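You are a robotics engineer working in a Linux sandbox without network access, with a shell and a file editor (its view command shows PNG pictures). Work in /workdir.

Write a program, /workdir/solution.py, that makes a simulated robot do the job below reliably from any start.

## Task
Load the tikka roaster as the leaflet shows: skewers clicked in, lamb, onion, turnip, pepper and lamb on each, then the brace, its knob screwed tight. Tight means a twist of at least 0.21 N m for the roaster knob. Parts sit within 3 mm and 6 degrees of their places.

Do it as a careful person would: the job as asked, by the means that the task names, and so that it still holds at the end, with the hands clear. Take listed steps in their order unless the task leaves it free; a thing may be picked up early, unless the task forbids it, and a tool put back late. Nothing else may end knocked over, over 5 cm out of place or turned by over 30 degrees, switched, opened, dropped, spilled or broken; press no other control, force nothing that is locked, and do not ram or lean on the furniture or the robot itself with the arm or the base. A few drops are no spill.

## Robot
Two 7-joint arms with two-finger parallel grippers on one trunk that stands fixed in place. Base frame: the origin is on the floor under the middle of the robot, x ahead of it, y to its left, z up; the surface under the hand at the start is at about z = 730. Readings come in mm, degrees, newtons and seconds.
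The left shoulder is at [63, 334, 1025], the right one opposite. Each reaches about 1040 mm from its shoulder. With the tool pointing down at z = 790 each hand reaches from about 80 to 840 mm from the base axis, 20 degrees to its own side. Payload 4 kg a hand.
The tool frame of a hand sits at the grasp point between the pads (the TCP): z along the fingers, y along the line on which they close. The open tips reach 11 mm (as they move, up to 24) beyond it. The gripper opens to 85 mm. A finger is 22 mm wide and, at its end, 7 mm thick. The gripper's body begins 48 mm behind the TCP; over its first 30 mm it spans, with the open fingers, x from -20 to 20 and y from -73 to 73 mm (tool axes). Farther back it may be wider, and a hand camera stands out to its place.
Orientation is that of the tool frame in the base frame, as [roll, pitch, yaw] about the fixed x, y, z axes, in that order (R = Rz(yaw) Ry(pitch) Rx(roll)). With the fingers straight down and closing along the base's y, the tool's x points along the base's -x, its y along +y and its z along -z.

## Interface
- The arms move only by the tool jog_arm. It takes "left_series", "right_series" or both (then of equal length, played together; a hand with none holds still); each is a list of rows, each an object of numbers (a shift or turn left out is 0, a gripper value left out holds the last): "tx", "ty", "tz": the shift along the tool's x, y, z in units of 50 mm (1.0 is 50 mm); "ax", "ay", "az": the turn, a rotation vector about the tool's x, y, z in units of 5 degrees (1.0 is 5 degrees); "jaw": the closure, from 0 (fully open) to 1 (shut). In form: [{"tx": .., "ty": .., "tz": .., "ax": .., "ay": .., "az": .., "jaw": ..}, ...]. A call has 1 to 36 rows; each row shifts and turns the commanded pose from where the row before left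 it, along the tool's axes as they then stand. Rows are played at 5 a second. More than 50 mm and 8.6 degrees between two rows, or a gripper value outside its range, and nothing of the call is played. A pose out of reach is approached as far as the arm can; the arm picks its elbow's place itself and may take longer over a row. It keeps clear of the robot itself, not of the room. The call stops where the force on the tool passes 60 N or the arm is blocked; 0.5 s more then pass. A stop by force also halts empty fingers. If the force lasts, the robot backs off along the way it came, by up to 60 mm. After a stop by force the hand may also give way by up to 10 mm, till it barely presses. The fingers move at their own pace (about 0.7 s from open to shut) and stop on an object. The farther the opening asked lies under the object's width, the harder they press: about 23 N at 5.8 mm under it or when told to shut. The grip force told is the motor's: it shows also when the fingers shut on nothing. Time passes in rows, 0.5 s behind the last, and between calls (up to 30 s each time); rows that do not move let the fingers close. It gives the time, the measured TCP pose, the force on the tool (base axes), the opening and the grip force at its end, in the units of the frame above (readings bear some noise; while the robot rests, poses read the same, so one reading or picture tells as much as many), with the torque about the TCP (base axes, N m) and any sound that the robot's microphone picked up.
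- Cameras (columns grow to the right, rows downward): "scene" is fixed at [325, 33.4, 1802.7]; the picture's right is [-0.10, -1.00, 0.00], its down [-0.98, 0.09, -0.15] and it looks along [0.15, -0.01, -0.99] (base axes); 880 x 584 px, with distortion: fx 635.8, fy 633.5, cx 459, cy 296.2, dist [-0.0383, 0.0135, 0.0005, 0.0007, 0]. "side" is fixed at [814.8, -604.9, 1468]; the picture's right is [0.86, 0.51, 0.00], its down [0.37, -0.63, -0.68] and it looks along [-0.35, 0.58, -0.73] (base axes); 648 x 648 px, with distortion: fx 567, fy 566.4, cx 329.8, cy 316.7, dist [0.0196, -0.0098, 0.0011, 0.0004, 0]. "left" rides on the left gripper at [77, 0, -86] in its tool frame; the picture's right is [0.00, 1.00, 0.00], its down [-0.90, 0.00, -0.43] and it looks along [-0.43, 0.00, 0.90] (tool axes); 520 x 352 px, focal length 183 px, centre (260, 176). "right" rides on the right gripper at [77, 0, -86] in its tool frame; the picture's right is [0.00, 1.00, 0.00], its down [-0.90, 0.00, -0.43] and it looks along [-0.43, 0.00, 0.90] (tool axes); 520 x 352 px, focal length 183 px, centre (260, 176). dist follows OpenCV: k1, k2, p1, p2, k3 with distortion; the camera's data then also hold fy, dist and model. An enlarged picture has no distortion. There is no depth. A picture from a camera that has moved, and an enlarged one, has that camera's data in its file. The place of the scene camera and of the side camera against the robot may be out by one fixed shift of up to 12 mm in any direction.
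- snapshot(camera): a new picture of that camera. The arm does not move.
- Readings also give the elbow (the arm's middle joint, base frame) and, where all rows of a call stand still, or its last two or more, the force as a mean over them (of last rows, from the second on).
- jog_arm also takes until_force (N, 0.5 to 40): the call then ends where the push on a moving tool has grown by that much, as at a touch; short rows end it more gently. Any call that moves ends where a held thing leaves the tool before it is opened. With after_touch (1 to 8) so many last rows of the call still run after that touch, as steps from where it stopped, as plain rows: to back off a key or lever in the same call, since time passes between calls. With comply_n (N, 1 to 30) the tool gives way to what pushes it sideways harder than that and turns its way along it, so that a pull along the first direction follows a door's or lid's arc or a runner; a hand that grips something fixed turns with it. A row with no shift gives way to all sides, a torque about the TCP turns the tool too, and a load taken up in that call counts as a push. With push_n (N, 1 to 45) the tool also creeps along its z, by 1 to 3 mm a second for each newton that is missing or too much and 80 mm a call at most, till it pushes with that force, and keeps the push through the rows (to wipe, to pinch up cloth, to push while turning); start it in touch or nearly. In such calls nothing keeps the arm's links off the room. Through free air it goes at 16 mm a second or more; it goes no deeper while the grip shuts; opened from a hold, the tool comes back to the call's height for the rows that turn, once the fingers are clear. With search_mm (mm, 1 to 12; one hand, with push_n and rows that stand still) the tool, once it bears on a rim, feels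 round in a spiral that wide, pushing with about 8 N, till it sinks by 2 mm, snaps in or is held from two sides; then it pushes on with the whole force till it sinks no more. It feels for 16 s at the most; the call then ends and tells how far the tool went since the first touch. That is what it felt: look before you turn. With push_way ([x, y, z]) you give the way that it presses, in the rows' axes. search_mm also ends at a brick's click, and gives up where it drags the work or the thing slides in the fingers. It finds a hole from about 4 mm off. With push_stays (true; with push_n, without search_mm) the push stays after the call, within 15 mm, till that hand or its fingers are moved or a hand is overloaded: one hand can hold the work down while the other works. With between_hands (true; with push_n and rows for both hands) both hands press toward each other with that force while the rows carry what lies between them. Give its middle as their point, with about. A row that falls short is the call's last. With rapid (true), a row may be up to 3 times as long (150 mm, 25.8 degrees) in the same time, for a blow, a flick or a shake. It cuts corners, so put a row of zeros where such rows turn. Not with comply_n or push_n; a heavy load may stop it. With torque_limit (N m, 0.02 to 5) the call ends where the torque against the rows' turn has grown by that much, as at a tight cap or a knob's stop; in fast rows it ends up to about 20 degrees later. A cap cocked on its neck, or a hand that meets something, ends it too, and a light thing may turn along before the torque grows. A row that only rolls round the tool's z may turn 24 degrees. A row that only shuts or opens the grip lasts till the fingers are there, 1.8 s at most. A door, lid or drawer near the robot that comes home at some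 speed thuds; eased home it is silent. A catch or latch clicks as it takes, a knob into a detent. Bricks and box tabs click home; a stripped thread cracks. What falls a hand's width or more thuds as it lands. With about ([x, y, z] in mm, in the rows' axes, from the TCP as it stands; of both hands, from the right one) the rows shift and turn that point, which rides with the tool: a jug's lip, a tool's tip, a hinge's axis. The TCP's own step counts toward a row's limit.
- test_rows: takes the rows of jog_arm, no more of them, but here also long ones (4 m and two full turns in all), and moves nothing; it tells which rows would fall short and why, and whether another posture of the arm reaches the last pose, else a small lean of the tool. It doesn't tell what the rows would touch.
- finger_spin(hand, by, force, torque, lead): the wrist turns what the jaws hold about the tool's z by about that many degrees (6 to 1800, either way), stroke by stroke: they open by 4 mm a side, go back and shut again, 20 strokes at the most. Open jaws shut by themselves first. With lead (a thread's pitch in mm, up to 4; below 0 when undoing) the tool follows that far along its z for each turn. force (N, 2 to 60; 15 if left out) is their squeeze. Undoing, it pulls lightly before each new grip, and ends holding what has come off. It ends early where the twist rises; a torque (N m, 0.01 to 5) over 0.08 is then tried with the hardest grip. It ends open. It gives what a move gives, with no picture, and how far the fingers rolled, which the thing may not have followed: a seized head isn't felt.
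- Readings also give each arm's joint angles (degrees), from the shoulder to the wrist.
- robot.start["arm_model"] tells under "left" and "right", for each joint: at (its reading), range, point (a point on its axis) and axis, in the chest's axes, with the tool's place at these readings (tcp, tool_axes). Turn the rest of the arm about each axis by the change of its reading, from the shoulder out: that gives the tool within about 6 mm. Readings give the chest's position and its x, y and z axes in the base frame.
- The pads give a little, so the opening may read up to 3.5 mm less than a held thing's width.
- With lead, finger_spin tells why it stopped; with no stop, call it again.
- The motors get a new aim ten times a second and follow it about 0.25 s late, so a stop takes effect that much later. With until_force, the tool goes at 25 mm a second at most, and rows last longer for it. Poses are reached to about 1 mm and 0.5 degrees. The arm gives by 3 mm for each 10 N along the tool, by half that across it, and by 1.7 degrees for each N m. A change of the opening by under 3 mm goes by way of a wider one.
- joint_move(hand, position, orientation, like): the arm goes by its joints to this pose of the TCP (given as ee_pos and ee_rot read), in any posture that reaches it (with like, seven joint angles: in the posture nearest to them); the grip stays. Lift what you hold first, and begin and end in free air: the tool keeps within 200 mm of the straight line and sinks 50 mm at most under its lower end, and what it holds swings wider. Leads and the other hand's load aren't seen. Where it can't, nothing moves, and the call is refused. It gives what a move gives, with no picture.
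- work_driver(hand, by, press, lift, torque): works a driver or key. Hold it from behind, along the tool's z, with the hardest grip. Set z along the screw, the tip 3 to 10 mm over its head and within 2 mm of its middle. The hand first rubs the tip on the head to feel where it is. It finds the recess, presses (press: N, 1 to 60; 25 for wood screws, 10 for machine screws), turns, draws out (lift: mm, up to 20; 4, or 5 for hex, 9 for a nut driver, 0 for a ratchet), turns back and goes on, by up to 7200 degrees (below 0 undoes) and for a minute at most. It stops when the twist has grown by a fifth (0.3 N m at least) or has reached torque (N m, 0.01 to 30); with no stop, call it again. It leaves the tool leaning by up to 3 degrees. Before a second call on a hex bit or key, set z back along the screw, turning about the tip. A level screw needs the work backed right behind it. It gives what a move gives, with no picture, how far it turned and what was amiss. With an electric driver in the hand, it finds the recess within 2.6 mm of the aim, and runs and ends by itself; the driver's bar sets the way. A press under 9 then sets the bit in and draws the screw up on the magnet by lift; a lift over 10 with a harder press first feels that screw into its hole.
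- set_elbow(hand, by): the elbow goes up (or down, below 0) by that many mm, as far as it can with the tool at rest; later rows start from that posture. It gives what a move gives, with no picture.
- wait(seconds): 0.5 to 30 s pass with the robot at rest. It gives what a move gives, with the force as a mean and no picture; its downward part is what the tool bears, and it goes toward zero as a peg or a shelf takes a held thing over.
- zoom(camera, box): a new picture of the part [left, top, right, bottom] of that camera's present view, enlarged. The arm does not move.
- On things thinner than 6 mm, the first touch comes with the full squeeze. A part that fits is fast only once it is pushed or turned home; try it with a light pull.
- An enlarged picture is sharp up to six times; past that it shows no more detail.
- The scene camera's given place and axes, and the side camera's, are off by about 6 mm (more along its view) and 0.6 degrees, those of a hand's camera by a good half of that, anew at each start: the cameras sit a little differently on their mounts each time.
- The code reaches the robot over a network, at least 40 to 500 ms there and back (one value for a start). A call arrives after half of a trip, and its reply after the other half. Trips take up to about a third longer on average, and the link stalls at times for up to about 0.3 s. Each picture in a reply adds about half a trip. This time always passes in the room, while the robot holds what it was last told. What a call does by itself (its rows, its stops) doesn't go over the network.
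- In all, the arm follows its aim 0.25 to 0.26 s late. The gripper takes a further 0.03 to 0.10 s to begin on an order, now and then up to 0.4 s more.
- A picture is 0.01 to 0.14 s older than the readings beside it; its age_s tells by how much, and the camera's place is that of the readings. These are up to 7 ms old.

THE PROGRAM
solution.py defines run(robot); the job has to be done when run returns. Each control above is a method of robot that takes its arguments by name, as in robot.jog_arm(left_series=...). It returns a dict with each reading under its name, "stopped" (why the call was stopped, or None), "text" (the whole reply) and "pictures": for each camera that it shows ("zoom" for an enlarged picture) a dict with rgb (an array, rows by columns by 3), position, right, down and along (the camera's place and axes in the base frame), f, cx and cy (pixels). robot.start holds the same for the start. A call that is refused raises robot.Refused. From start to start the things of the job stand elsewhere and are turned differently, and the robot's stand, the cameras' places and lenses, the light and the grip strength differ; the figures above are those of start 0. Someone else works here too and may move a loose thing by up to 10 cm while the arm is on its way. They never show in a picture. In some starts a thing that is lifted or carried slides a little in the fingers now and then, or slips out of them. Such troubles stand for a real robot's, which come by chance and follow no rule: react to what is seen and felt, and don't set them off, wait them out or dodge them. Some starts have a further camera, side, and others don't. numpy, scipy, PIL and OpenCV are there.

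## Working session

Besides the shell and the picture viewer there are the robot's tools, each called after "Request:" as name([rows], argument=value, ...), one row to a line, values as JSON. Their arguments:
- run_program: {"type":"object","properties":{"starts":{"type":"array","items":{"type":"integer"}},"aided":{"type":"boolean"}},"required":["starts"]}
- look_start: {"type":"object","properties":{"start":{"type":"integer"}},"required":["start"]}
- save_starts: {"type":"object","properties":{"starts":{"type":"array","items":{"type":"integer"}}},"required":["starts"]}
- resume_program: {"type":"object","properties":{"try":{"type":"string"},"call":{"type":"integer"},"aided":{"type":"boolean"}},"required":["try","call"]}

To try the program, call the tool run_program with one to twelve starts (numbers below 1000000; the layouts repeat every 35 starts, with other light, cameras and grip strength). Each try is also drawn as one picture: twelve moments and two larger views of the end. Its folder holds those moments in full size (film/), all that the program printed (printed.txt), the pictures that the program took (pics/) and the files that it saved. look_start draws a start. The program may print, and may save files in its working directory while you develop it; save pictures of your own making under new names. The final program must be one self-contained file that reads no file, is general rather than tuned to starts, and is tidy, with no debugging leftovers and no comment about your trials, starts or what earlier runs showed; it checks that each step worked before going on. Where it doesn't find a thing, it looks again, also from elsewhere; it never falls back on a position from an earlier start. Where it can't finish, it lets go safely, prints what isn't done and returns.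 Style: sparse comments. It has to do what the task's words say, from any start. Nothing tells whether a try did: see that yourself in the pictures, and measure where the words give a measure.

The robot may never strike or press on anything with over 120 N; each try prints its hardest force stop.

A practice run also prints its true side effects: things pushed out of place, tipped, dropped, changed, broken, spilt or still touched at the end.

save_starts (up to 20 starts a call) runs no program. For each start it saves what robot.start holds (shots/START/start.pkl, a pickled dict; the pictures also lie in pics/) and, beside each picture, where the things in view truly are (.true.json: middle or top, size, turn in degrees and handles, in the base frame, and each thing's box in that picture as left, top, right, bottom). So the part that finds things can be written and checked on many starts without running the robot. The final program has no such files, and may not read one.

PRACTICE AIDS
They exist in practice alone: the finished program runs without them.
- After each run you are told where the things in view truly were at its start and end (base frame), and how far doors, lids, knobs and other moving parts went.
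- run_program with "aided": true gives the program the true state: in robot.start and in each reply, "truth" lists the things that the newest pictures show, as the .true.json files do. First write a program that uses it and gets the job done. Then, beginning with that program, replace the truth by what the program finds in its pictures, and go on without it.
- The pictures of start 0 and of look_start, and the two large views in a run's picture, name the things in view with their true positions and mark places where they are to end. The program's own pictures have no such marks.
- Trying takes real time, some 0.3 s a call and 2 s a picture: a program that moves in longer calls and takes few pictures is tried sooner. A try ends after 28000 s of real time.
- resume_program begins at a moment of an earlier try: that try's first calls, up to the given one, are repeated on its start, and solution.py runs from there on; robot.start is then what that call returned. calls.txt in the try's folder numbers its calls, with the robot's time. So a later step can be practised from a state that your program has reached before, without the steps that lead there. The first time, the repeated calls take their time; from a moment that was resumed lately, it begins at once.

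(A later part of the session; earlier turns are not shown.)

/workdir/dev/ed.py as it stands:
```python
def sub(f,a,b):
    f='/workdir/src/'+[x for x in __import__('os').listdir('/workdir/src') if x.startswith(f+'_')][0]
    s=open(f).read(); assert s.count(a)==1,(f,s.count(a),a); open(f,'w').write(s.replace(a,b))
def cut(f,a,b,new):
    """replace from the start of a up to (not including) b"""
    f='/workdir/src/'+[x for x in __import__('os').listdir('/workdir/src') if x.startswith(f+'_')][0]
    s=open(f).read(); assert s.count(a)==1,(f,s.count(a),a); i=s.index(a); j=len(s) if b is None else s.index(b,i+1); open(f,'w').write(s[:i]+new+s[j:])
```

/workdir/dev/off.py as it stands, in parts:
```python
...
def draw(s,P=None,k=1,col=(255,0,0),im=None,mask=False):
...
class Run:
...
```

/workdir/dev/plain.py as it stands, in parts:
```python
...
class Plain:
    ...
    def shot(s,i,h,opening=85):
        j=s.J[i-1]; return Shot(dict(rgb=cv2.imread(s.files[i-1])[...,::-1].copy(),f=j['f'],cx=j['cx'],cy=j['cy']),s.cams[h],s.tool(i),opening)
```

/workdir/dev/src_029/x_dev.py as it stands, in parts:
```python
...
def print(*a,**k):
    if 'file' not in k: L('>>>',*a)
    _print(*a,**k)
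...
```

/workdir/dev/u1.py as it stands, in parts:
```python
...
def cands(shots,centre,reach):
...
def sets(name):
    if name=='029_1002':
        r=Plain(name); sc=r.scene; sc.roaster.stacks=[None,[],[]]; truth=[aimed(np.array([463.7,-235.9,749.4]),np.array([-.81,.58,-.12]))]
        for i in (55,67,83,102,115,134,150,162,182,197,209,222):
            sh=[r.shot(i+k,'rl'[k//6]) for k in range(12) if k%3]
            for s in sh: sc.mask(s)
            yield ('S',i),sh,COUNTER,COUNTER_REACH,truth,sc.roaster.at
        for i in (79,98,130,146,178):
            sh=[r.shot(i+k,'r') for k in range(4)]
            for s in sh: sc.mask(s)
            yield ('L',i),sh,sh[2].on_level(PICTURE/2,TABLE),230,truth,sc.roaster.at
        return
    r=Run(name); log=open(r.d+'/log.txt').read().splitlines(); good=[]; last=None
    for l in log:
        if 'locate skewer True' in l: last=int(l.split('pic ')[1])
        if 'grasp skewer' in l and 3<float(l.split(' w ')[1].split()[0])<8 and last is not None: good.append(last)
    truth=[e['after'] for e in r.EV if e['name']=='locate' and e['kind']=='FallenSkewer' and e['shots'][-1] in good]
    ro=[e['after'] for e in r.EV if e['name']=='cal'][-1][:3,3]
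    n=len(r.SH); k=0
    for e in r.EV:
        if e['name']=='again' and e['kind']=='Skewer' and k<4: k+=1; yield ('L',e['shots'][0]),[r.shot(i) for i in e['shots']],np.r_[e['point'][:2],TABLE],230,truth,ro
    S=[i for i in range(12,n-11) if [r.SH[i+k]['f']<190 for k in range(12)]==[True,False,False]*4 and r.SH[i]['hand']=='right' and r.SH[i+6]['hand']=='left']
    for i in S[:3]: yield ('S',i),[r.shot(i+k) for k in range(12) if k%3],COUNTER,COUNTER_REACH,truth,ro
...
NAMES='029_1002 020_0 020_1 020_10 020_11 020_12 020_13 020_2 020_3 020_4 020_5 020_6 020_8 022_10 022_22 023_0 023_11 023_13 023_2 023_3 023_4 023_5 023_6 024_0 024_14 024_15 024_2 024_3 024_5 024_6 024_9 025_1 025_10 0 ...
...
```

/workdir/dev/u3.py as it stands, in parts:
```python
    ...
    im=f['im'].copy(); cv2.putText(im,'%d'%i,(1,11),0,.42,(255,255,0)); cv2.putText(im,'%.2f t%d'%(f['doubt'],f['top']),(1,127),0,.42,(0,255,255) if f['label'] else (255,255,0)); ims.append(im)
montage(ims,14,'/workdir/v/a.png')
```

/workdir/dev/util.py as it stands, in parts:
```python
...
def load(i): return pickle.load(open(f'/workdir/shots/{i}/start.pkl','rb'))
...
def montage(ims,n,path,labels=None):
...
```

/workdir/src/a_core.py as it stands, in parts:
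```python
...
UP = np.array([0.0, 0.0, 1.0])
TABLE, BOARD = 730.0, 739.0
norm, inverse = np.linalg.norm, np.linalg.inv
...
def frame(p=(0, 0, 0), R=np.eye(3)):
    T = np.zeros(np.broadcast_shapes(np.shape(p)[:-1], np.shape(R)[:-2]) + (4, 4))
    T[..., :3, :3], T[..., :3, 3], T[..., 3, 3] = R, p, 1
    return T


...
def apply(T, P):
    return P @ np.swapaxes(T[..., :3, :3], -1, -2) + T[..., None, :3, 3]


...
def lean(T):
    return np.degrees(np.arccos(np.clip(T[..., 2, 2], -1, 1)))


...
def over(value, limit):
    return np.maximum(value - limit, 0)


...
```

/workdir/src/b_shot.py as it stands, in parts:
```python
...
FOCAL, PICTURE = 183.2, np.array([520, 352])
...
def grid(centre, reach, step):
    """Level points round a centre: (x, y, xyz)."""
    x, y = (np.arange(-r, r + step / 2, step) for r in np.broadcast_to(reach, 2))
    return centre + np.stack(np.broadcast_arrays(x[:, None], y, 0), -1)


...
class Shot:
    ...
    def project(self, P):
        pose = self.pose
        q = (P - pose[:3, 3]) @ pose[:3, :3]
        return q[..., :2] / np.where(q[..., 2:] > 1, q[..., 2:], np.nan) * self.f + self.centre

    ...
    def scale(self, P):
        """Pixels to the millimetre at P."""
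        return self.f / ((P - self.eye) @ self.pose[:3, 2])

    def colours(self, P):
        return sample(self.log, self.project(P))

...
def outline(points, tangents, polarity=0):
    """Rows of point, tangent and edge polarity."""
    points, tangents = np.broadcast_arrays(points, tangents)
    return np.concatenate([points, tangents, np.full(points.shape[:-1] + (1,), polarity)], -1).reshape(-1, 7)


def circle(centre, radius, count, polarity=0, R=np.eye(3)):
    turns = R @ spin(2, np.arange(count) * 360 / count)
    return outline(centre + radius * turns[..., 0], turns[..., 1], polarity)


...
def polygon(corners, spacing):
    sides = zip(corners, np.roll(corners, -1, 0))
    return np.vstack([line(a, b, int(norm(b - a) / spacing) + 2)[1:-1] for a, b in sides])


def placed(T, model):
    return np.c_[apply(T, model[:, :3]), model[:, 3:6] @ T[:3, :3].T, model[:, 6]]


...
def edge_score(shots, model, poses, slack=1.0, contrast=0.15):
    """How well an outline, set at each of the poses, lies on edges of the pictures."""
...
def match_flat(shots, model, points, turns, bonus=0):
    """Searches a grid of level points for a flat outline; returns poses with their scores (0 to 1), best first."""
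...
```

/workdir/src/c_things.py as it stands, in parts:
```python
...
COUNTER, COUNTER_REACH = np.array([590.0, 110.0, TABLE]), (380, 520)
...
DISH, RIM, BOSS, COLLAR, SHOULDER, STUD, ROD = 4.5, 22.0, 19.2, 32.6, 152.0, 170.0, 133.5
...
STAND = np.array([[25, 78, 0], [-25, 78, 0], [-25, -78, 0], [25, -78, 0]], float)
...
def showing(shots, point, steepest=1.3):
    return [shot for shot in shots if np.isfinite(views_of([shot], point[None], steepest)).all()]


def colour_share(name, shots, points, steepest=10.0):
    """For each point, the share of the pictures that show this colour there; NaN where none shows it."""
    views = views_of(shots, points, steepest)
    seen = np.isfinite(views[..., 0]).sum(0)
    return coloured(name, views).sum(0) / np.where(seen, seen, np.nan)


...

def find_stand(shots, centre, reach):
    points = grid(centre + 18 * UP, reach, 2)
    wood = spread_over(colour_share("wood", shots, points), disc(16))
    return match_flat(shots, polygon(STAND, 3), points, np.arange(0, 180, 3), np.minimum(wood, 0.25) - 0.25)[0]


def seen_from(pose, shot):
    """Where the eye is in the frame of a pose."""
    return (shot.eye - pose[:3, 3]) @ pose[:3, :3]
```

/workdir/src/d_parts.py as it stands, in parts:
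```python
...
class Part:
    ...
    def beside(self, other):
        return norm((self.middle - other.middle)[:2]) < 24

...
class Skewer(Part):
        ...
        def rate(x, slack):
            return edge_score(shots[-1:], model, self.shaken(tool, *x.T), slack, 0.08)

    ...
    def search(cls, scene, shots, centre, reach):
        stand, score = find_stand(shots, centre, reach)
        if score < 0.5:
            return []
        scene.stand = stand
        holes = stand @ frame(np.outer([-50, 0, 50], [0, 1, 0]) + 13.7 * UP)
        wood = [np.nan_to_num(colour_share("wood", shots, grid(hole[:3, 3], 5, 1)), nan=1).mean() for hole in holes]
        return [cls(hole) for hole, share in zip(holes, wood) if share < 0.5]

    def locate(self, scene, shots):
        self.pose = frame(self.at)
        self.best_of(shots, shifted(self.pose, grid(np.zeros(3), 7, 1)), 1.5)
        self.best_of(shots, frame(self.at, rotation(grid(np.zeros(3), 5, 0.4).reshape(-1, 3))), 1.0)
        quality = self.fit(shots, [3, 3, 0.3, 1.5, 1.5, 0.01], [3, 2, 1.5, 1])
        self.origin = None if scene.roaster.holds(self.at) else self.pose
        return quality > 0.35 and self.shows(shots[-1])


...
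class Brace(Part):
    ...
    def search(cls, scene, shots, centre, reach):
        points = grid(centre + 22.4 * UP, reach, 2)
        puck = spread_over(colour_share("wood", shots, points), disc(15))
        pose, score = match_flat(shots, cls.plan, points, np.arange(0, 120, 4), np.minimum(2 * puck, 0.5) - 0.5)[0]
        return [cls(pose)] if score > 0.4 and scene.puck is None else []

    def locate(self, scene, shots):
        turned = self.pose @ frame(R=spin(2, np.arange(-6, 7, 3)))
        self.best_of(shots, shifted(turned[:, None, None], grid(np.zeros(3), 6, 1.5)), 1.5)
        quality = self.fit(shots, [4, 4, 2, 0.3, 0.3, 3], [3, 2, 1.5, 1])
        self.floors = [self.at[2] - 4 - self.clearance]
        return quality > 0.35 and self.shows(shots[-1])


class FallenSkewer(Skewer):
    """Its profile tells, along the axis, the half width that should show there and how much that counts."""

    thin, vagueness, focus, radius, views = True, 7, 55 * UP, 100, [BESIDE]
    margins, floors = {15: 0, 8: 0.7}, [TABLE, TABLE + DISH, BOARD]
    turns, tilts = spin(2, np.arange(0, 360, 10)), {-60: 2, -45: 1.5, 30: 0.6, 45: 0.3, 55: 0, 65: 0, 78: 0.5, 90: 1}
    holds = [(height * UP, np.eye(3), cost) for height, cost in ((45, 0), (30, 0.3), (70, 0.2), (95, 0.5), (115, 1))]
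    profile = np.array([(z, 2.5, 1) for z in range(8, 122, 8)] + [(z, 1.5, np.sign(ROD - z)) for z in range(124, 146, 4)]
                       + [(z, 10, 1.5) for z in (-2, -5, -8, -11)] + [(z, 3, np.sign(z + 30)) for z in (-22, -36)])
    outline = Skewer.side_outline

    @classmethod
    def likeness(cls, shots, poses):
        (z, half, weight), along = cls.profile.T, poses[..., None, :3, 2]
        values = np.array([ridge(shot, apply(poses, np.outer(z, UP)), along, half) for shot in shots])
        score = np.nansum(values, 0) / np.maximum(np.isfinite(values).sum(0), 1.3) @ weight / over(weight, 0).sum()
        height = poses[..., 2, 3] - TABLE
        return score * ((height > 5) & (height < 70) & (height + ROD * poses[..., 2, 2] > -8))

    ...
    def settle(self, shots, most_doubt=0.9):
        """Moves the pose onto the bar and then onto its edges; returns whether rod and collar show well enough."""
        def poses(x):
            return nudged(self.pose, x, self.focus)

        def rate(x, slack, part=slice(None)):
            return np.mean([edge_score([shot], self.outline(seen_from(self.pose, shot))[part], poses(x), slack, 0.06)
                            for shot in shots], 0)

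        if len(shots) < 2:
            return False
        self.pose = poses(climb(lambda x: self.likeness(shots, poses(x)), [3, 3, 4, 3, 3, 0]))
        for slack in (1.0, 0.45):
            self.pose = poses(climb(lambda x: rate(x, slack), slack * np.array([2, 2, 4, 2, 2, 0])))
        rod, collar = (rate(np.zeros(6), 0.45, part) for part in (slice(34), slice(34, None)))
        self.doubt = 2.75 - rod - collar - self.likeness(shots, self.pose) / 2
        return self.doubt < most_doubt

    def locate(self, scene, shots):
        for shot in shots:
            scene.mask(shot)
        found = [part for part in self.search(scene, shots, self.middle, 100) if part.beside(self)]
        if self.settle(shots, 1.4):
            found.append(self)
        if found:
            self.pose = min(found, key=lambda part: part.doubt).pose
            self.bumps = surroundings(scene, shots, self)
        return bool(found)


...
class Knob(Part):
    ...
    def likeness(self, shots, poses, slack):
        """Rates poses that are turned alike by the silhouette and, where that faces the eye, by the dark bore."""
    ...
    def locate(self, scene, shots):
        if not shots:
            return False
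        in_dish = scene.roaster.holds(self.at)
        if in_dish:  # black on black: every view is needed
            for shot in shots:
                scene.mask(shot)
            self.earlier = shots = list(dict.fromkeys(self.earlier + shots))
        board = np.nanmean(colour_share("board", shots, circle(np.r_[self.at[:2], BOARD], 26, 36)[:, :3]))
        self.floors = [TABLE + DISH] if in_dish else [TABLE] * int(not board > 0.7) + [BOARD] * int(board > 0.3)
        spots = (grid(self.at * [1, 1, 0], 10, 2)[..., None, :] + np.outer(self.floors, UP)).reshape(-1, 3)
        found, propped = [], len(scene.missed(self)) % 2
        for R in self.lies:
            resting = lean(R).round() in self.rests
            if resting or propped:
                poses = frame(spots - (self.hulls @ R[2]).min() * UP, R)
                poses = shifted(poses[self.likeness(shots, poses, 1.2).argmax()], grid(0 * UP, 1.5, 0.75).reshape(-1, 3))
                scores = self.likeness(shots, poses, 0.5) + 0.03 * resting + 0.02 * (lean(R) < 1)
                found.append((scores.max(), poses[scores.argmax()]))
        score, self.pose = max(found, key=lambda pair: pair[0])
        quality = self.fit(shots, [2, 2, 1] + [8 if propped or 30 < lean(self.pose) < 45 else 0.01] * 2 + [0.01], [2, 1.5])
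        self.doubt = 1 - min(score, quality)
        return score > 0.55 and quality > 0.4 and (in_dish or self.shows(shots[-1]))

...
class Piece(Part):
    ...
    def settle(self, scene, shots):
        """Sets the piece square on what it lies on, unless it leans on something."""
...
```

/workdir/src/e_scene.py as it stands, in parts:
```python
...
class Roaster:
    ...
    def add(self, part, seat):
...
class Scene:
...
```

```bash
cd /workdir/dev; python - <<'EOF'
from ed import *
cut('d','    profile = np.array([(z, 2.5, 1)','    outline = Skewer.side_outline','''    profile = np.array([(z, 2.5, 1) for z in range(8, 122, 8)] + [(z, 1.5, 3 * np.sign(ROD - z)) for z in range(124, 146, 4)]
                       + [(z, 10, 1) for z in (-2, -5, -8, -11)] + [(z, 3, 4 * np.sign(z + 29)) for z in range(-39, -18, 4)])
''')
cut('d','        rod, collar = (rate(np.zeros(6)','        return self.doubt < most_doubt','''        light = np.nanmean([shot.colours(apply(self.pose, np.outer(range(8, 122, 4), UP))) for shot in shots])
        self.doubt = 2.1 - 1.35 * rate(np.zeros(6), 0.45, slice(34, None)) - 0.8 * self.likeness(shots, self.pose)
        self.doubt += 0.5 * over(-0.5, light) + 0.15 * (7 < lean(self.pose) < 70)
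''')
EOF
cat > u7.py <<'EOF'
from u1 import *
import u5
def work(name):
    out=[]
    for key,sh,c,reach,truth,ro in sets(name):
        C=cands(sh,c,reach); ims=[]
        for p in C:
            s=min(showing(sh,p.middle,2) or sh,key=lambda s:np.nan_to_num(norm(s.project(p.middle)-PICTURE/2),nan=1e9)); uv=s.project(p.middle); k=130/(190*s.scale(p.middle))
            im=cv2.warpAffine(gam(s.rgb),np.array([[k,0,65-k*uv[0]],[0,k,65-k*uv[1]]]),(130,130),flags=cv2.INTER_AREA)
            for q,col in zip(s.project(apply(p.pose,np.outer([-40,ROD+10],UP))),((255,0,0),(0,255,0))): cv2.circle(im,tuple(np.int32(np.nan_to_num((q-uv)*k+65))),2,col,-1)
            ims.append(im)
        out.append((name,key,[(p.pose,p.doubt) for p in C],truth,ro,ims))
    return out
if __name__=='__main__':
    with Pool(2) as P: R=sum(P.map(work,NAMES,1),[])
    pickle.dump(R,open(sys.argv[1],'wb'))
EOF
cat > u8.py <<'EOF'
from u5 import *
TR={}
for f in F:
    if f['y']==1: TR.setdefault(f['name'],[]).append(f['T'])
def true(name,T,truth): return any(norm(apply(T,(55*UP)[None])[0]-apply(U,(55*UP)[None])[0])<12 and T[:3,2]@U[:3,2]>0.96 for U in truth+TR.get(name,[]))
for a in sys.argv[1:]:
    R=pickle.load(open(a,'rb')); ims=[]
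    for thr in (0.7,0.8,0.9,1.0):
        c={'L':[0,0,0],'S':[0,0,0]}
        for x in R:
            C=sorted([(d,i,T) for i,(T,d) in enumerate(x[2]) if d<thr and lean(T)>=7],key=lambda c:c[0])
            k=2 if not C else 0 if true(x[0],C[0][2],x[3]) else 1; c[x[1][0]][k]+=1
            if k==1 and thr==0.9 and len(x)>5:
                im=x[5][C[0][1]].copy(); cv2.putText(im,'%s %s%d'%(x[0][1:],*x[1]),(1,11),0,.4,(255,255,0)); cv2.putText(im,'%.2f l%d'%(C[0][0],lean(C[0][2])),(1,127),0,.42,(0,255,255)); ims.append(im)
        print(a,thr,'true/false/none',c)
    print([(x[1],[(round(float(d),2),int(true(x[0],T,x[3]))) for T,d in sorted(x[2],key=lambda c:c[1])[:2]]) for x in R if x[0]=='029_1002'])
    if ims: montage(ims,10,'/workdir/v/a.png')
EOF
export OMP_NUM_THREADS=1 OPENBLAS_NUM_THREADS=1; python u7.py u7a.pkl; python u8.py u1.pkl u7a.pkl
```

```text
335 147
335 147
u1.pkl 0.7 true/false/none {'L': [52, 0, 50], 'S': [16, 5, 45]}
u1.pkl 0.8 true/false/none {'L': [59, 0, 43], 'S': [20, 8, 38]}
u1.pkl 0.9 true/false/none {'L': [66, 3, 33], 'S': [22, 16, 28]}
u1.pkl 1.0 true/false/none {'L': [68, 10, 24], 'S': [22, 27, 17]}
[(('S', 55), [(0.9, 0), (1.12, 0)]), (('S', 67), [(1.03, 0)]), (('S', 83), [(1.07, 0), (1.17, 0)]), (('S', 102), [(0.88, 0), (0.88, 0)]), (('S', 115), [(0.9, 0), (1.18, 0)]), (('S', 134), [(1.13, 0)]), (('S', 150), [(0.81, 0), (0.99, 0)]), (('S', 162), [(0.85, 0), (0.96, 0)]), (('S', 182), [(0.71, 1), (0.87, 0)]), (('S', 197), [(1.22, 0)]), (('S', 209), [(0.83, 0), (1.08, 0)]), (('S', 222), [(1.08, 0), (1.22, 0)]), (('L', 79), [(1.03, 0), (1.04, 0)]), (('L', 98), [(1.0, 0), (1.1, 0)]), (('L', 130), [(0.79, 1), (0.88, 1)]), (('L', 146), [(1.02, 0), (1.12, 0)]), (('L', 178), [(0.85, 1), (0.92, 1)])]
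u7a.pkl 0.7 true/false/none {'L': [57, 1, 44], 'S': [22, 1, 43]}
u7a.pkl 0.8 true/false/none {'L': [63, 5, 34], 'S': [25, 2, 39]}
u7a.pkl 0.9 true/false/none {'L': [65, 6, 31], 'S': [26, 5, 35]}
u7a.pkl 1.0 true/false/none {'L': [66, 11, 25], 'S': [27, 16, 23]}
[(('S', 55), [(0.61, 1), (1.13, 0)]), (('S', 67), [(0.98, 0), (1.16, 0)]), (('S', 83), []), (('S', 102), [(0.96, 0), (1.2, 0)]), (('S', 115), [(0.91, 0), (1.03, 0)]), (('S', 134), [(1.17, 0), (1.25, 0)]), (('S', 150), [(1.18, 0), (1.26, 0)]), (('S', 162), [(1.07, 0), (1.21, 0)]), (('S', 182), [(0.64, 1), (1.16, 0)]), (('S', 197), [(1.29, 0)]), (('S', 209), [(1.06, 0), (1.23, 0)]), (('S', 222), [(1.14, 0), (1.22, 0)]), (('L', 79), [(1.09, 0), (1.13, 0)]), (('L', 98), [(1.13, 0), (1.16, 0)]), (('L', 130), [(0.58, 1), (1.02, 1)]), (('L', 146), [(0.92, 0), (1.13, 0)]), (('L', 178), [(0.47, 1), (0.87, 0)])]
```

View /workdir/v/a.png

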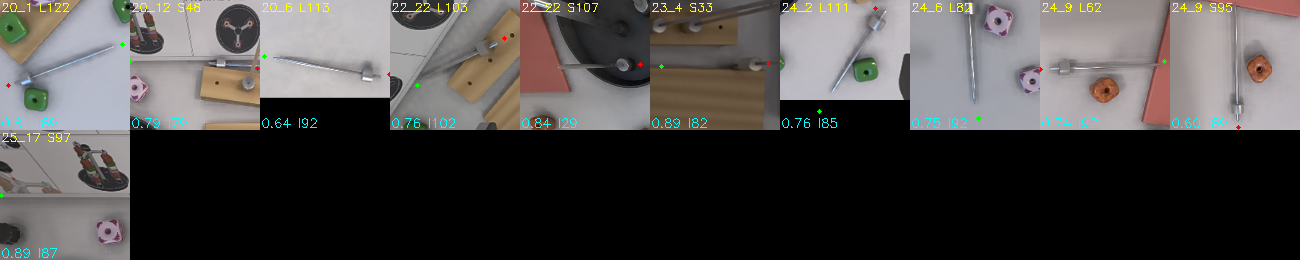

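```bash
cd /workdir/dev; python - <<'EOF'
from ed import *
sub('d','''        if len(shots) < 2:
            return False
        self.pose = poses(climb''','''        if not shots:
            return False
        self.pose = poses(climb''')
EOF
export OMP_NUM_THREADS=1 OPENBLAS_NUM_THREADS=1; python u7.py u7b.pkl; python u8.py u7b.pkl
```

```text
335 147
335 147
u7b.pkl 0.7 true/false/none {'L': [57, 1, 44], 'S': [22, 1, 43]}
u7b.pkl 0.8 true/false/none {'L': [63, 5, 34], 'S': [25, 3, 38]}
u7b.pkl 0.9 true/false/none {'L': [65, 6, 31], 'S': [29, 8, 29]}
u7b.pkl 1.0 true/false/none {'L': [66, 11, 25], 'S': [30, 19, 17]}
[(('S', 55), [(0.61, 1), (1.13, 0)]), (('S', 67), [(0.84, 1), (0.98, 0)]), (('S', 83), []), (('S', 102), [(0.96, 0), (1.2, 0)]), (('S', 115), [(0.91, 0), (1.03, 0)]), (('S', 134), [(0.83, 1), (0.98, 0)]), (('S', 150), [(1.18, 0), (1.26, 0)]), (('S', 162), [(1.07, 0), (1.21, 0)]), (('S', 182), [(0.64, 1), (1.16, 0)]), (('S', 197), [(0.82, 1), (1.01, 0)]), (('S', 209), [(1.06, 0), (1.23, 0)]), (('S', 222), [(1.14, 0), (1.22, 0)]), (('L', 79), [(1.09, 0), (1.13, 0)]), (('L', 98), [(1.13, 0), (1.16, 0)]), (('L', 130), [(0.58, 1), (1.02, 1)]), (('L', 146), [(0.92, 0), (1.13, 0)]), (('L', 178), [(0.47, 1), (0.87, 0)])]
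```

View /workdir/v/a.png

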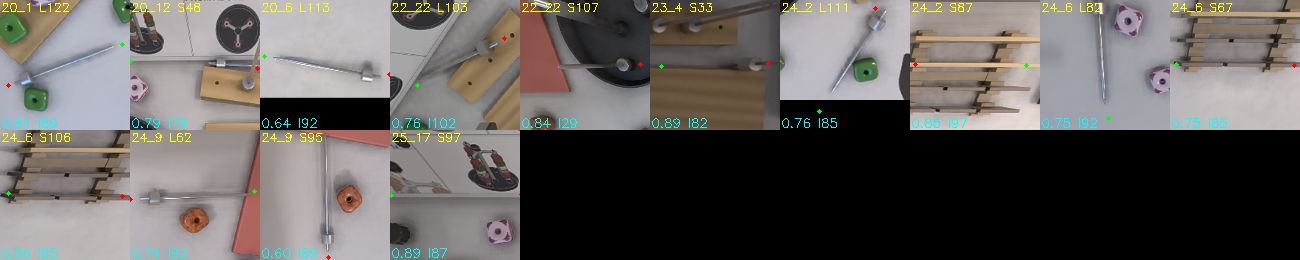

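```bash
cd /workdir/dev; python - <<'EOF'
from ed import *
sub('d','''        if not shots:
            return False
        self.pose = poses(climb''','''        if len(shots) < 2:
            return False
        self.pose = poses(climb''')
EOF
cat > u9.py <<'EOF'
from u1 import *
def work(name):
    if name.startswith('029'): return []
    r=Run(name); log=open(r.d+'/log.txt').read().splitlines(); good=[]; last=None; out=[]
    for l in log:
        if 'locate skewer True' in l: last=int(l.split('pic ')[1])
        if 'grasp skewer' in l and 3<float(l.split(' w ')[1].split()[0])<8 and last is not None: good.append(last)
    for e in r.EV:
        if e['name']=='locate' and e['kind']=='FallenSkewer':
            sh=[r.shot(i) for i in e['shots']]; p=FallenSkewer(e['before']); F=p.search(None,sh,p.middle,100); p.settle(sh,9)
            out.append((name,e['shots'][-1],len(sh),e['res'],e['shots'][-1] in good,p.doubt,norm((p.pose-e['after'])[:3,3]),[(round(float(f.doubt),2),int(norm((f.middle-p.middle)[:2])),int(norm((f.pose-e['after'])[:3,3]))) for f in F]))
    return out
with Pool(2) as P: R=sum(P.map(work,[n for n in NAMES if not n.startswith('020')],1),[])
G=[x for x in R if x[4]]; print(len(R),len(G),np.percentile([min([x[5]]+[f[0] for f in x[7] if f[1]<24]) for x in G],[50,90,95,100]))
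for x in R:
    if min([x[5]]+[f[0] for f in x[7] if f[1]<24])>0.8 or any(f[1]>=24 for f in x[7]) or x[6]>4: print(*x[:5],'%.2f %.1f'%x[5:7],x[7])
EOF
export OMP_NUM_THREADS=1 OPENBLAS_NUM_THREADS=1; python u9.py
cat > u10.py <<'EOF'
from u1 import *
from u5 import *
S=[]
for d in sorted(glob.glob('/workdir/runs/02[1-8]_*')):
    try: r=Run(d)
    except Exception: continue
    if r.name in [s[0] for s in S]: continue
    cal={x['hand']:x['mount'] for x in r.SH[:22]}; sh=[r.shot(k,hide=False) for k in range(12) if k%3]
    for s in sh: s.camera.mount=cal[s.hand]
    S.append((r.name,find_stand(sh,COUNTER,COUNTER_REACH)[1]))
print(np.sort([s[1] for s in S]))
EOF
python u10.py
```

```text
335 147
[0.62 0.65 0.65 0.66 0.67 0.69 0.7  0.7  0.71 0.72 0.72 0.72 0.73 0.73 0.73 0.73 0.73 0.73 0.73 0.73 0.73 0.74 0.74 0.74 0.74 0.74 0.74 0.74 0.75 0.75 0.75 0.76 0.76
 0.76 0.76 0.76 0.76 0.77 0.77 0.77 0.77 0.77 0.77 0.77 0.79 0.79 0.79 0.79 0.8  0.8  0.8  0.81 0.82]multiprocessing.pool.RemoteTraceback: 
"""
Traceback (most recent call last):
  File "/workdir/dev/u9.py", line 10, in work
    sh=[r.shot(i) for i in e['shots']]; p=FallenSkewer(e['before']); F=p.search(None,sh,p.middle,100); p.settle(sh,9)
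                                                                       ~~~~~~~~^^^^^^^^^^^^^^^^^^^^^^
  File "/workdir/src/d_parts.py", line 203, in search
    peaks(scores.max(1), np.c_[poses[:, :3, 3], poses[:, :3, 2]], 0.25, 15)[:8]]
    ~~~~~^^^^^^^^^^^^^^^^^^^^^^^^^^^^^^^^^^^^^^^^^^^^^^^^^^^^^^^^^^^^^^^^^^
  File "/workdir/src/b_shot.py", line 304, in peaks
    while score.max() > floor and len(found) < 20:
          ~~~~~~~~~^^
ValueError: zero-size array to reduction operation maximum which has no identity
"""

The above exception was the direct cause of the following exception:

Traceback (most recent call last):
  File "/workdir/dev/u9.py", line 13, in <module>
    with Pool(2) as P: R=sum(P.map(work,[n for n in NAMES if not n.startswith('020')],1),[])
                             ~~~~~^^^^^^^^^^^^^^^^^^^^^^^^^^^^^^^^^^^^^^^^^^^^^^^^^^^^^^
ValueError: zero-size array to reduction operation maximum which has no identity
```

```bash
cd /workdir/dev; python - <<'EOF'
from ed import *
sub('b','while score.max() > floor and len(found) < 20:','while score.max(initial=floor) > floor and len(found) < 20:')
EOF
export OMP_NUM_THREADS=1 OPENBLAS_NUM_THREADS=1; python u9.py
cat > u10.py <<'EOF'
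from u1 import *
S=[]; seen=set()
for d in sorted(glob.glob('/workdir/runs/02[1-8]_*')):
    try: r=Run(d)
    except Exception: continue
    if r.name in seen: continue
    seen.add(r.name)
    cal={x['hand']:x['mount'] for x in r.SH[:22]}; sh=[r.shot(k,hide=False) for k in range(12) if k%3]
    for s in sh: s.camera.mount=cal[s.hand]
    st=find_stand(sh,COUNTER,COUNTER_REACH)[0]; holes=st@frame(np.outer([-50,0,50],[0,1,0])+13.7*UP)
    S+=[[np.nanmean(colour_share(c,sh,grid(h[:3,3],5,1))) for c in ('bare','wood')] for h in holes]
print(np.percentile(S,[0,1,5,50,95,100],axis=0).T)
EOF
python u10.py
```

```text
83 26 [0.47 0.95 1.09 1.69]
022_10 131 2 True False 1.13 19.7 [(0.63, 4, 17)]
022_10 132 3 True True 1.06 20.8 [(0.64, 3, 22)]
022_22 121 2 False False 1.14 39.0 []
022_22 140 2 False False 0.95 9.9 []
024_0 44 2 False False 1.17 0.4 []
024_0 63 2 True False 0.97 3.7 []
024_0 64 3 False False 1.05 4.5 []
024_0 83 2 True False 0.92 8.0 [(0.89, 0, 7)]
024_0 84 3 True True 1.10 12.5 []
024_14 30 2 True False 1.49 1.2 []
024_14 31 3 True True 1.69 1.8 []
024_2 50 2 True False 0.63 5.2 []
024_2 51 3 True True 1.05 9.4 []
024_2 54 2 False False 1.01 9.0 []
024_2 85 2 True False 1.10 5.9 []
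024_2 86 3 True False 1.34 0.2 []
024_2 117 2 False False 1.64 11.2 []
024_2 124 2 True False 1.14 14.8 [(0.88, 4, 8)]
024_2 125 3 True True 1.05 0.9 [(0.85, 7, 8)]
024_2 142 2 False False 0.87 1.4 []
024_3 80 2 True False 0.72 6.5 [(0.5, 31, 35), (0.7, 4, 1)]
024_3 81 3 True False 0.80 0.8 [(0.53, 31, 32), (0.73, 10, 10)]
024_3 124 2 True False 0.81 2.8 [(0.54, 40, 39), (0.81, 12, 25)]
024_3 125 3 True False 1.11 6.9 [(0.55, 42, 39)]
024_3 180 2 False False 1.54 21.7 []
024_3 199 2 False False 1.18 23.8 []
024_3 246 2 False False 1.69 34.1 []
024_6 60 2 True False 0.49 5.8 [(0.39, 0, 7)]
024_6 66 2 False False 1.42 3.8 []
024_6 81 2 False False 0.74 14.8 [(0.62, 2, 13)]
024_6 120 2 True False 0.73 6.3 [(0.78, 1, 5)]
024_9 134 2 False False 1.33 47.4 []
025_12 48 2 True False 0.72 11.5 []
025_19 30 2 True False 0.27 9.8 [(0.27, 0, 9)]
028_38 54 2 True False 0.77 94.8 []
028_38 55 3 True False 1.35 87.3 [(0.45, 19, 0)]
[[0.   0.   0.   0.98 1.   1.  ]
 [0.   0.   0.   0.   0.4  1.  ]]
```

```bash
cd /workdir/dev; cat >> u10.py <<'EOF'
S=np.array(S); print(np.sort(S[S[:,1]<0.5,0])[:20], S[S[:,1]>0.1])
EOF
python u10.py; cat > u11.py <<'EOF'
from off import *
ims=[]
for a in sys.argv[1:]:
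    n,pics=a.split(':'); r=Run(n)
    for i in map(int,pics.split(',')):
        e=[e for e in r.EV if e['name']=='locate' and e['shots'][-1]==i][0]; sh=[r.shot(k) for k in e['shots']]; s=sh[-1]
        p=FallenSkewer(e['before']); p.settle(sh,9); im=draw(s,placed(p.pose,p.outline(seen_from(p.pose,s)))[::2],1)
        light=np.nanmean([x.colours(apply(p.pose,np.outer(range(8,122,4),UP))) for x in sh])
        cv2.putText(im,'%s %d d%.2f like%.2f l%.2f'%(n,i,p.doubt,p.likeness(sh,p.pose),light),(2,14),0,.5,(255,255,0)); ims.append(cv2.resize(im,None,fx=.8,fy=.8,interpolation=cv2.INTER_AREA))
montage(ims,4,'/workdir/v/a.png')
EOF
python u11.py 024_14:30,31 024_0:63,84 024_2:51,85,86,125 024_3:80,125 024_6:81 028_38:55
```

```text
[[0.   0.   0.   0.98 1.   1.  ]
 [0.   0.   0.   0.   0.4  1.  ]]
[0.   0.66 0.66 0.67 0.67 0.67 0.67 0.67 0.67 0.68 0.68 0.69 0.7  0.71 0.72 0.73 0.74 0.74 0.74 0.74] [[0.   1.  ]
 [0.   1.  ]
 [0.73 0.23]
 [0.7  0.28]
 [0.74 0.2 ]
 [0.67 0.33]
 [0.67 0.33]
 [0.67 0.33]
 [0.68 0.29]
 [0.69 0.25]
 [0.   1.  ]
 [0.   1.  ]
 [0.   1.  ]
 [0.66 0.29]
 [0.67 0.31]
 [0.75 0.17]
 [0.74 0.19]
 [0.82 0.15]
 [0.71 0.24]
 [0.74 0.19]
 [0.79 0.18]
 [0.67 0.31]
 [0.68 0.31]
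 [0.81 0.14]
 [0.   1.  ]
 [0.   1.  ]
 [0.   1.  ]
 [0.79 0.18]
 [0.86 0.12]
 [0.87 0.12]
 [0.72 0.17]
 [0.67 0.33]
 [0.66 0.33]
 [0.75 0.21]
 [0.74 0.2 ]]
```

View /workdir/v/a.png

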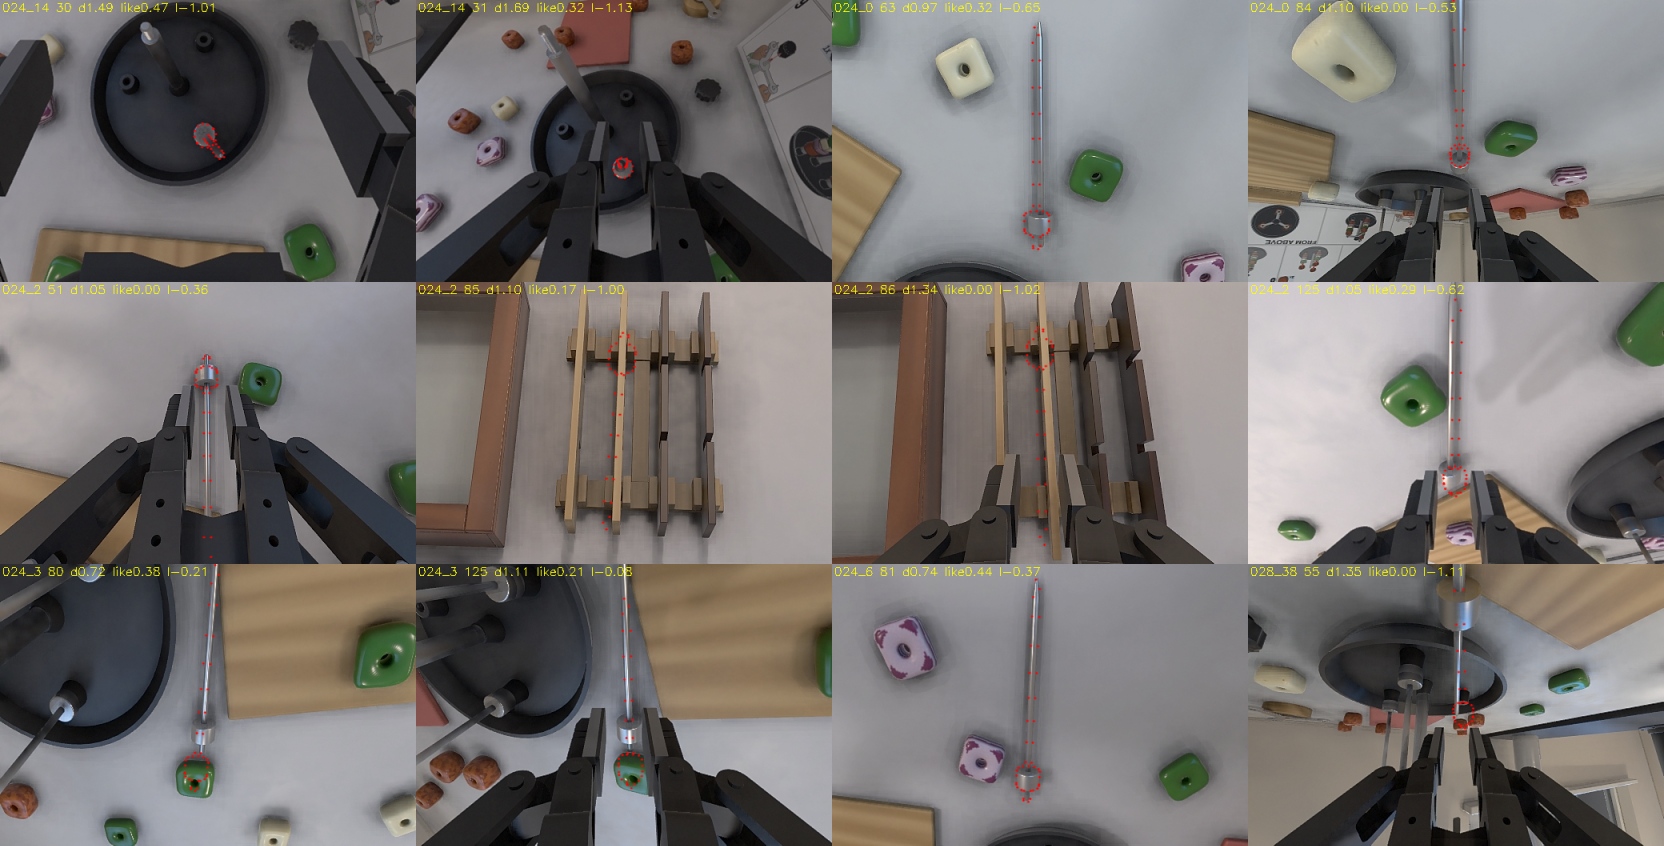

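```bash
cd /workdir/dev; python - <<'EOF'
from ed import *
cut('d','        def rate(x, slack, part=slice(None)):','        if len(shots) < 2:','''        def rate(x, slack, part=slice(None)):
            sunk = over(TABLE + np.array([9, 0]), apply(poses(x), np.outer([-7, ROD], UP))[..., 2]).sum(-1)
            return np.mean([edge_score([shot], self.outline(seen_from(self.pose, shot))[part], poses(x), slack, 0.06)
                            for shot in shots], 0) - sunk / 80

''')
sub('d','''        found = [part for part in self.search(scene, shots, self.middle, 100) if part.beside(self)]
        if self.settle(shots, 1.4):''','''        found = [part for part in self.search(scene, shots, self.middle, 100) if norm((part.middle - self.middle)[:2]) < 50]
        if self.settle(shots, 1.05 + 0.1 * (len(shots) > 2)):''')
cut('d','        stand, score = find_stand(shots, centre, reach)','    def locate(self, scene, shots):\n        self.pose = frame(self.at)','''        stand, score = find_stand(shots, centre, reach)
        holes = stand @ frame(np.outer([-50, 0, 50], [0, 1, 0]) + 13.7 * UP)
        grey = [np.nan_to_num(colour_share("bare", shots, grid(hole[:3, 3], 5, 1))).mean() for hole in holes]
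        found = [cls(hole) for hole, share in zip(holes, grey) if score > 0.5 and share > 0.35]
        if found:
            scene.stand = stand
        return found

''')
EOF
export OMP_NUM_THREADS=1 OPENBLAS_NUM_THREADS=1; python u9.py; cat >> u10.py <<'EOF'
print([sorted(seen)[0]])
EOF
cat > u12.py <<'EOF'
from u1 import *
seen=set()
for d in sorted(glob.glob('/workdir/runs/02[1-8]_*')):
    try: r=Run(d)
    except Exception: continue
    if r.name in seen: continue
    seen.add(r.name)
    cal={x['hand']:x['mount'] for x in r.SH[:22]}; sh=[r.shot(k,hide=False) for k in range(12) if k%3]
    for s in sh: s.camera.mount=cal[s.hand]
    F=Skewer.search(Scene(None),sh,COUNTER,COUNTER_REACH)
    if len(F)!=3: print(d,len(F),find_stand(sh,COUNTER,COUNTER_REACH), [e['name'] for e in r.EV[:4]],[(round(x['f']),x['hand'][0]) for x in r.SH[:22]])
EOF
python u12.py
```

```text
83 26 [0.45 0.76 0.82 1.69]
022_10 131 2 True False 1.13 19.5 [(0.63, 4, 17)]
022_10 132 3 True True 1.06 20.8 [(0.64, 3, 22)]
022_22 121 2 False False 1.14 39.0 []
022_22 140 2 False False 0.95 9.9 []
024_0 44 2 False False 1.11 6.4 []
024_0 63 2 True False 0.92 5.4 []
024_0 64 3 False False 1.03 4.2 []
024_0 83 2 True False 0.82 4.1 [(0.84, 1, 4)]
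024_0 84 3 True True 0.81 5.3 [(0.81, 0, 5)]
024_14 30 2 True False 1.49 1.2 []
024_14 31 3 True True 1.69 1.8 []
024_2 50 2 True False 0.63 5.2 []
024_2 54 2 False False 1.01 9.0 []
024_2 85 2 True False 1.19 16.8 []
024_2 86 3 True False 1.23 9.2 []
024_2 117 2 False False 1.45 14.1 []
024_2 124 2 True False 0.83 8.4 [(0.83, 0, 8)]
024_2 125 3 True True 1.05 0.6 [(0.83, 7, 8)]
024_2 142 2 False False 0.86 1.4 []
024_3 80 2 True False 0.69 1.8 [(0.51, 35, 35), (0.7, 2, 5)]
024_3 81 3 True False 0.77 1.0 [(0.49, 30, 32), (0.77, 0, 1)]
024_3 124 2 True False 0.77 1.8 [(0.54, 40, 39)]
024_3 125 3 True False 1.06 1.9 [(0.55, 38, 39)]
024_3 180 2 False False 1.54 21.7 []
024_3 199 2 False False 1.28 26.5 []
024_3 246 2 False False 1.69 34.1 []
024_6 60 2 True False 0.49 5.7 [(0.49, 0, 5)]
024_6 66 2 False False 1.43 3.7 []
024_6 81 2 False False 0.74 14.7 [(0.63, 2, 15)]
024_6 100 2 True False 0.81 2.4 [(0.83, 2, 1)]
024_6 120 2 True False 0.74 6.9 [(0.78, 1, 5)]
024_9 134 2 False False 1.29 32.7 []
025_19 30 2 True False 0.27 9.8 [(0.27, 0, 9)]
025_19 31 3 True True 0.44 4.7 [(0.44, 0, 4)]
028_38 54 2 True False 0.73 96.0 []
028_38 55 3 True False 1.13 101.3 [(0.45, 10, 0)]
/workdir/runs/021_start17 0 (array([[   1.  ,   -0.05,    0.  ,  488.  ],
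       [   0.05,    1.  ,    0.  , -116.  ],
       [   0.  ,    0.  ,    1.  ,  748.  ],
       [   0.  ,    0.  ,    0.  ,    1.  ]]), np.float64(0.65413498878479)) ['roaster', 'cal', 'cal', 'locate'] [(183, 'r'), (305, 'r'), (305, 'r'), (183, 'r'), (305, 'r'), (305, 'r'), (183, 'l'), (305, 'l'), (305, 'l'), (183, 'l'), (305, 'l'), (305, 'l'), (397, 'l'), (458, 'l'), (435, 'l'), (396, 'l'), (396, 'r'), (460, 'r'), (435, 'r'), (398, 'r'), (794, 'r'), (183, 'r')]
/workdir/runs/022_start10 0 (array([[  -0.99,   -0.1 ,    0.  ,  490.  ],
       [   0.1 ,   -0.99,    0.  , -172.  ],
       [   0.  ,    0.  ,    1.  ,  748.  ],
       [   0.  ,    0.  ,    0.  ,    1.  ]]), np.float64(0.7408407926559448)) ['roaster', 'cal', 'cal', 'locate'] [(183, 'r'), (305, 'r'), (305, 'r'), (183, 'r'), (305, 'r'), (305, 'r'), (183, 'l'), (305, 'l'), (305, 'l'), (183, 'l'), (305, 'l'), (305, 'l'), (397, 'l'), (462, 'l'), (433, 'l'), (398, 'l'), (398, 'r'), (504, 'r'), (436, 'r'), (398, 'r'), (781, 'r'), (183, 'r')]
/workdir/runs/027_start39 0 (array([[  -1.  ,   -0.05,    0.  ,  646.  ],
       [   0.05,   -1.  ,    0.  , -212.  ],
       [   0.  ,    0.  ,    1.  ,  748.  ],
       [   0.  ,    0.  ,    0.  ,    1.  ]]), np.float64(0.6455929279327393)) ['roaster', 'cal', 'cal', 'locate'] [(183, 'r'), (305, 'r'), (305, 'r'), (183, 'r'), (305, 'r'), (305, 'r'), (183, 'l'), (305, 'l'), (305, 'l'), (183, 'l'), (305, 'l'), (305, 'l'), (397, 'l'), (460, 'l'), (435, 'l'), (398, 'l'), (398, 'r'), (462, 'r'), (435, 'r'), (398, 'r'), (781, 'r'), (183, 'r')]
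```

```bash
cd /workdir/dev; python - <<'EOF'
from ed import *
sub('c','def find_stand(shots, centre, reach):','def find_stands(shots, centre, reach):')
sub('c','''    return match_flat(shots, polygon(STAND, 3), points, np.arange(0, 180, 3), np.minimum(wood, 0.25) - 0.25)[0]
''','''    matches = match_flat(shots, polygon(STAND, 3), points, np.arange(0, 180, 3), np.minimum(wood, 0.25) - 0.25)
    return [pose for pose, score in matches if score > 0.5]
''')
cut('d','        stand, score = find_stand(shots, centre, reach)','    def locate(self, scene, shots):\n        self.pose = frame(self.at)','''        """Grey collars with the stand's wood all round them."""
        def share(name, points):
            return np.nan_to_num(colour_share(name, shots, points)).mean()

        for stand in find_stands(shots, centre, reach):
            found = [cls(hole) for hole in stand @ frame(np.outer([-50, 0, 50], [0, 1, 0]) + 13.7 * UP)
                     if share("bare", grid(hole[:3, 3], 5, 1)) > 0.35
                     and share("wood", circle(hole[:3, 3] - 13.7 * UP, 18, 24)[:, :3]) > 0.55]
            if found:
                scene.stand = stand
                return found
        return []

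''')
EOF
cat > u12.py <<'EOF'
from u1 import *
def sh_(sh,st):
    holes=st@frame(np.outer([-50,0,50],[0,1,0])+13.7*UP)
    return [[np.nan_to_num(colour_share(c,sh,P)).mean() for c,P in (('bare',grid(h[:3,3],5,1)),('wood',circle(h[:3,3]-13.7*UP,18,24)[:,:3]))] for h in holes]
def first(d):
    try: r=Run(d)
    except Exception: return []
    cal={x['hand']:x['mount'] for x in r.SH[:22]}; sh=[r.shot(k,hide=False) for k in range(12) if k%3]
    for s in sh: s.camera.mount=cal[s.hand]
    sc=Scene(None); F=Skewer.search(sc,sh,COUNTER,COUNTER_REACH)
    true=[e['after'][:3,3] for e in r.EV if e['name']=='locate' and e['kind']=='Skewer' and e['res']][:1]
    if len(F)!=3 or true and min(norm(p.at-true[0]) for p in F)>7: print(d,len(F),[p.at for p in F],true)
    return sh_(sh,sc.stand) if F else []
def later(name):
    for key,sh,c,reach,truth,ro in sets(name):
        sc=Scene(None); F=Skewer.search(sc,sh,c,reach)
        if F and (sc.stand[0,3]<680 or abs(sc.stand[1,1])<0.9): print(name,key,[p.at for p in F],np.round(sh_(sh,sc.stand),2))
with Pool(2) as P:
    D={d.split('start')[1]:d for d in sorted(glob.glob('/workdir/runs/02[1-8]_*'))[::-1]}
    S=np.array(sum(P.map(first,list(D.values())),[])); print(len(S),np.percentile(S,[0,2,10,50],axis=0).T)
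    P.map(later,NAMES,1)
EOF
export OMP_NUM_THREADS=1 OPENBLAS_NUM_THREADS=1; python u12.py
```

```text
159 [[0.66 0.67 0.74 0.98]
 [0.68 0.7  0.78 0.85]]
```

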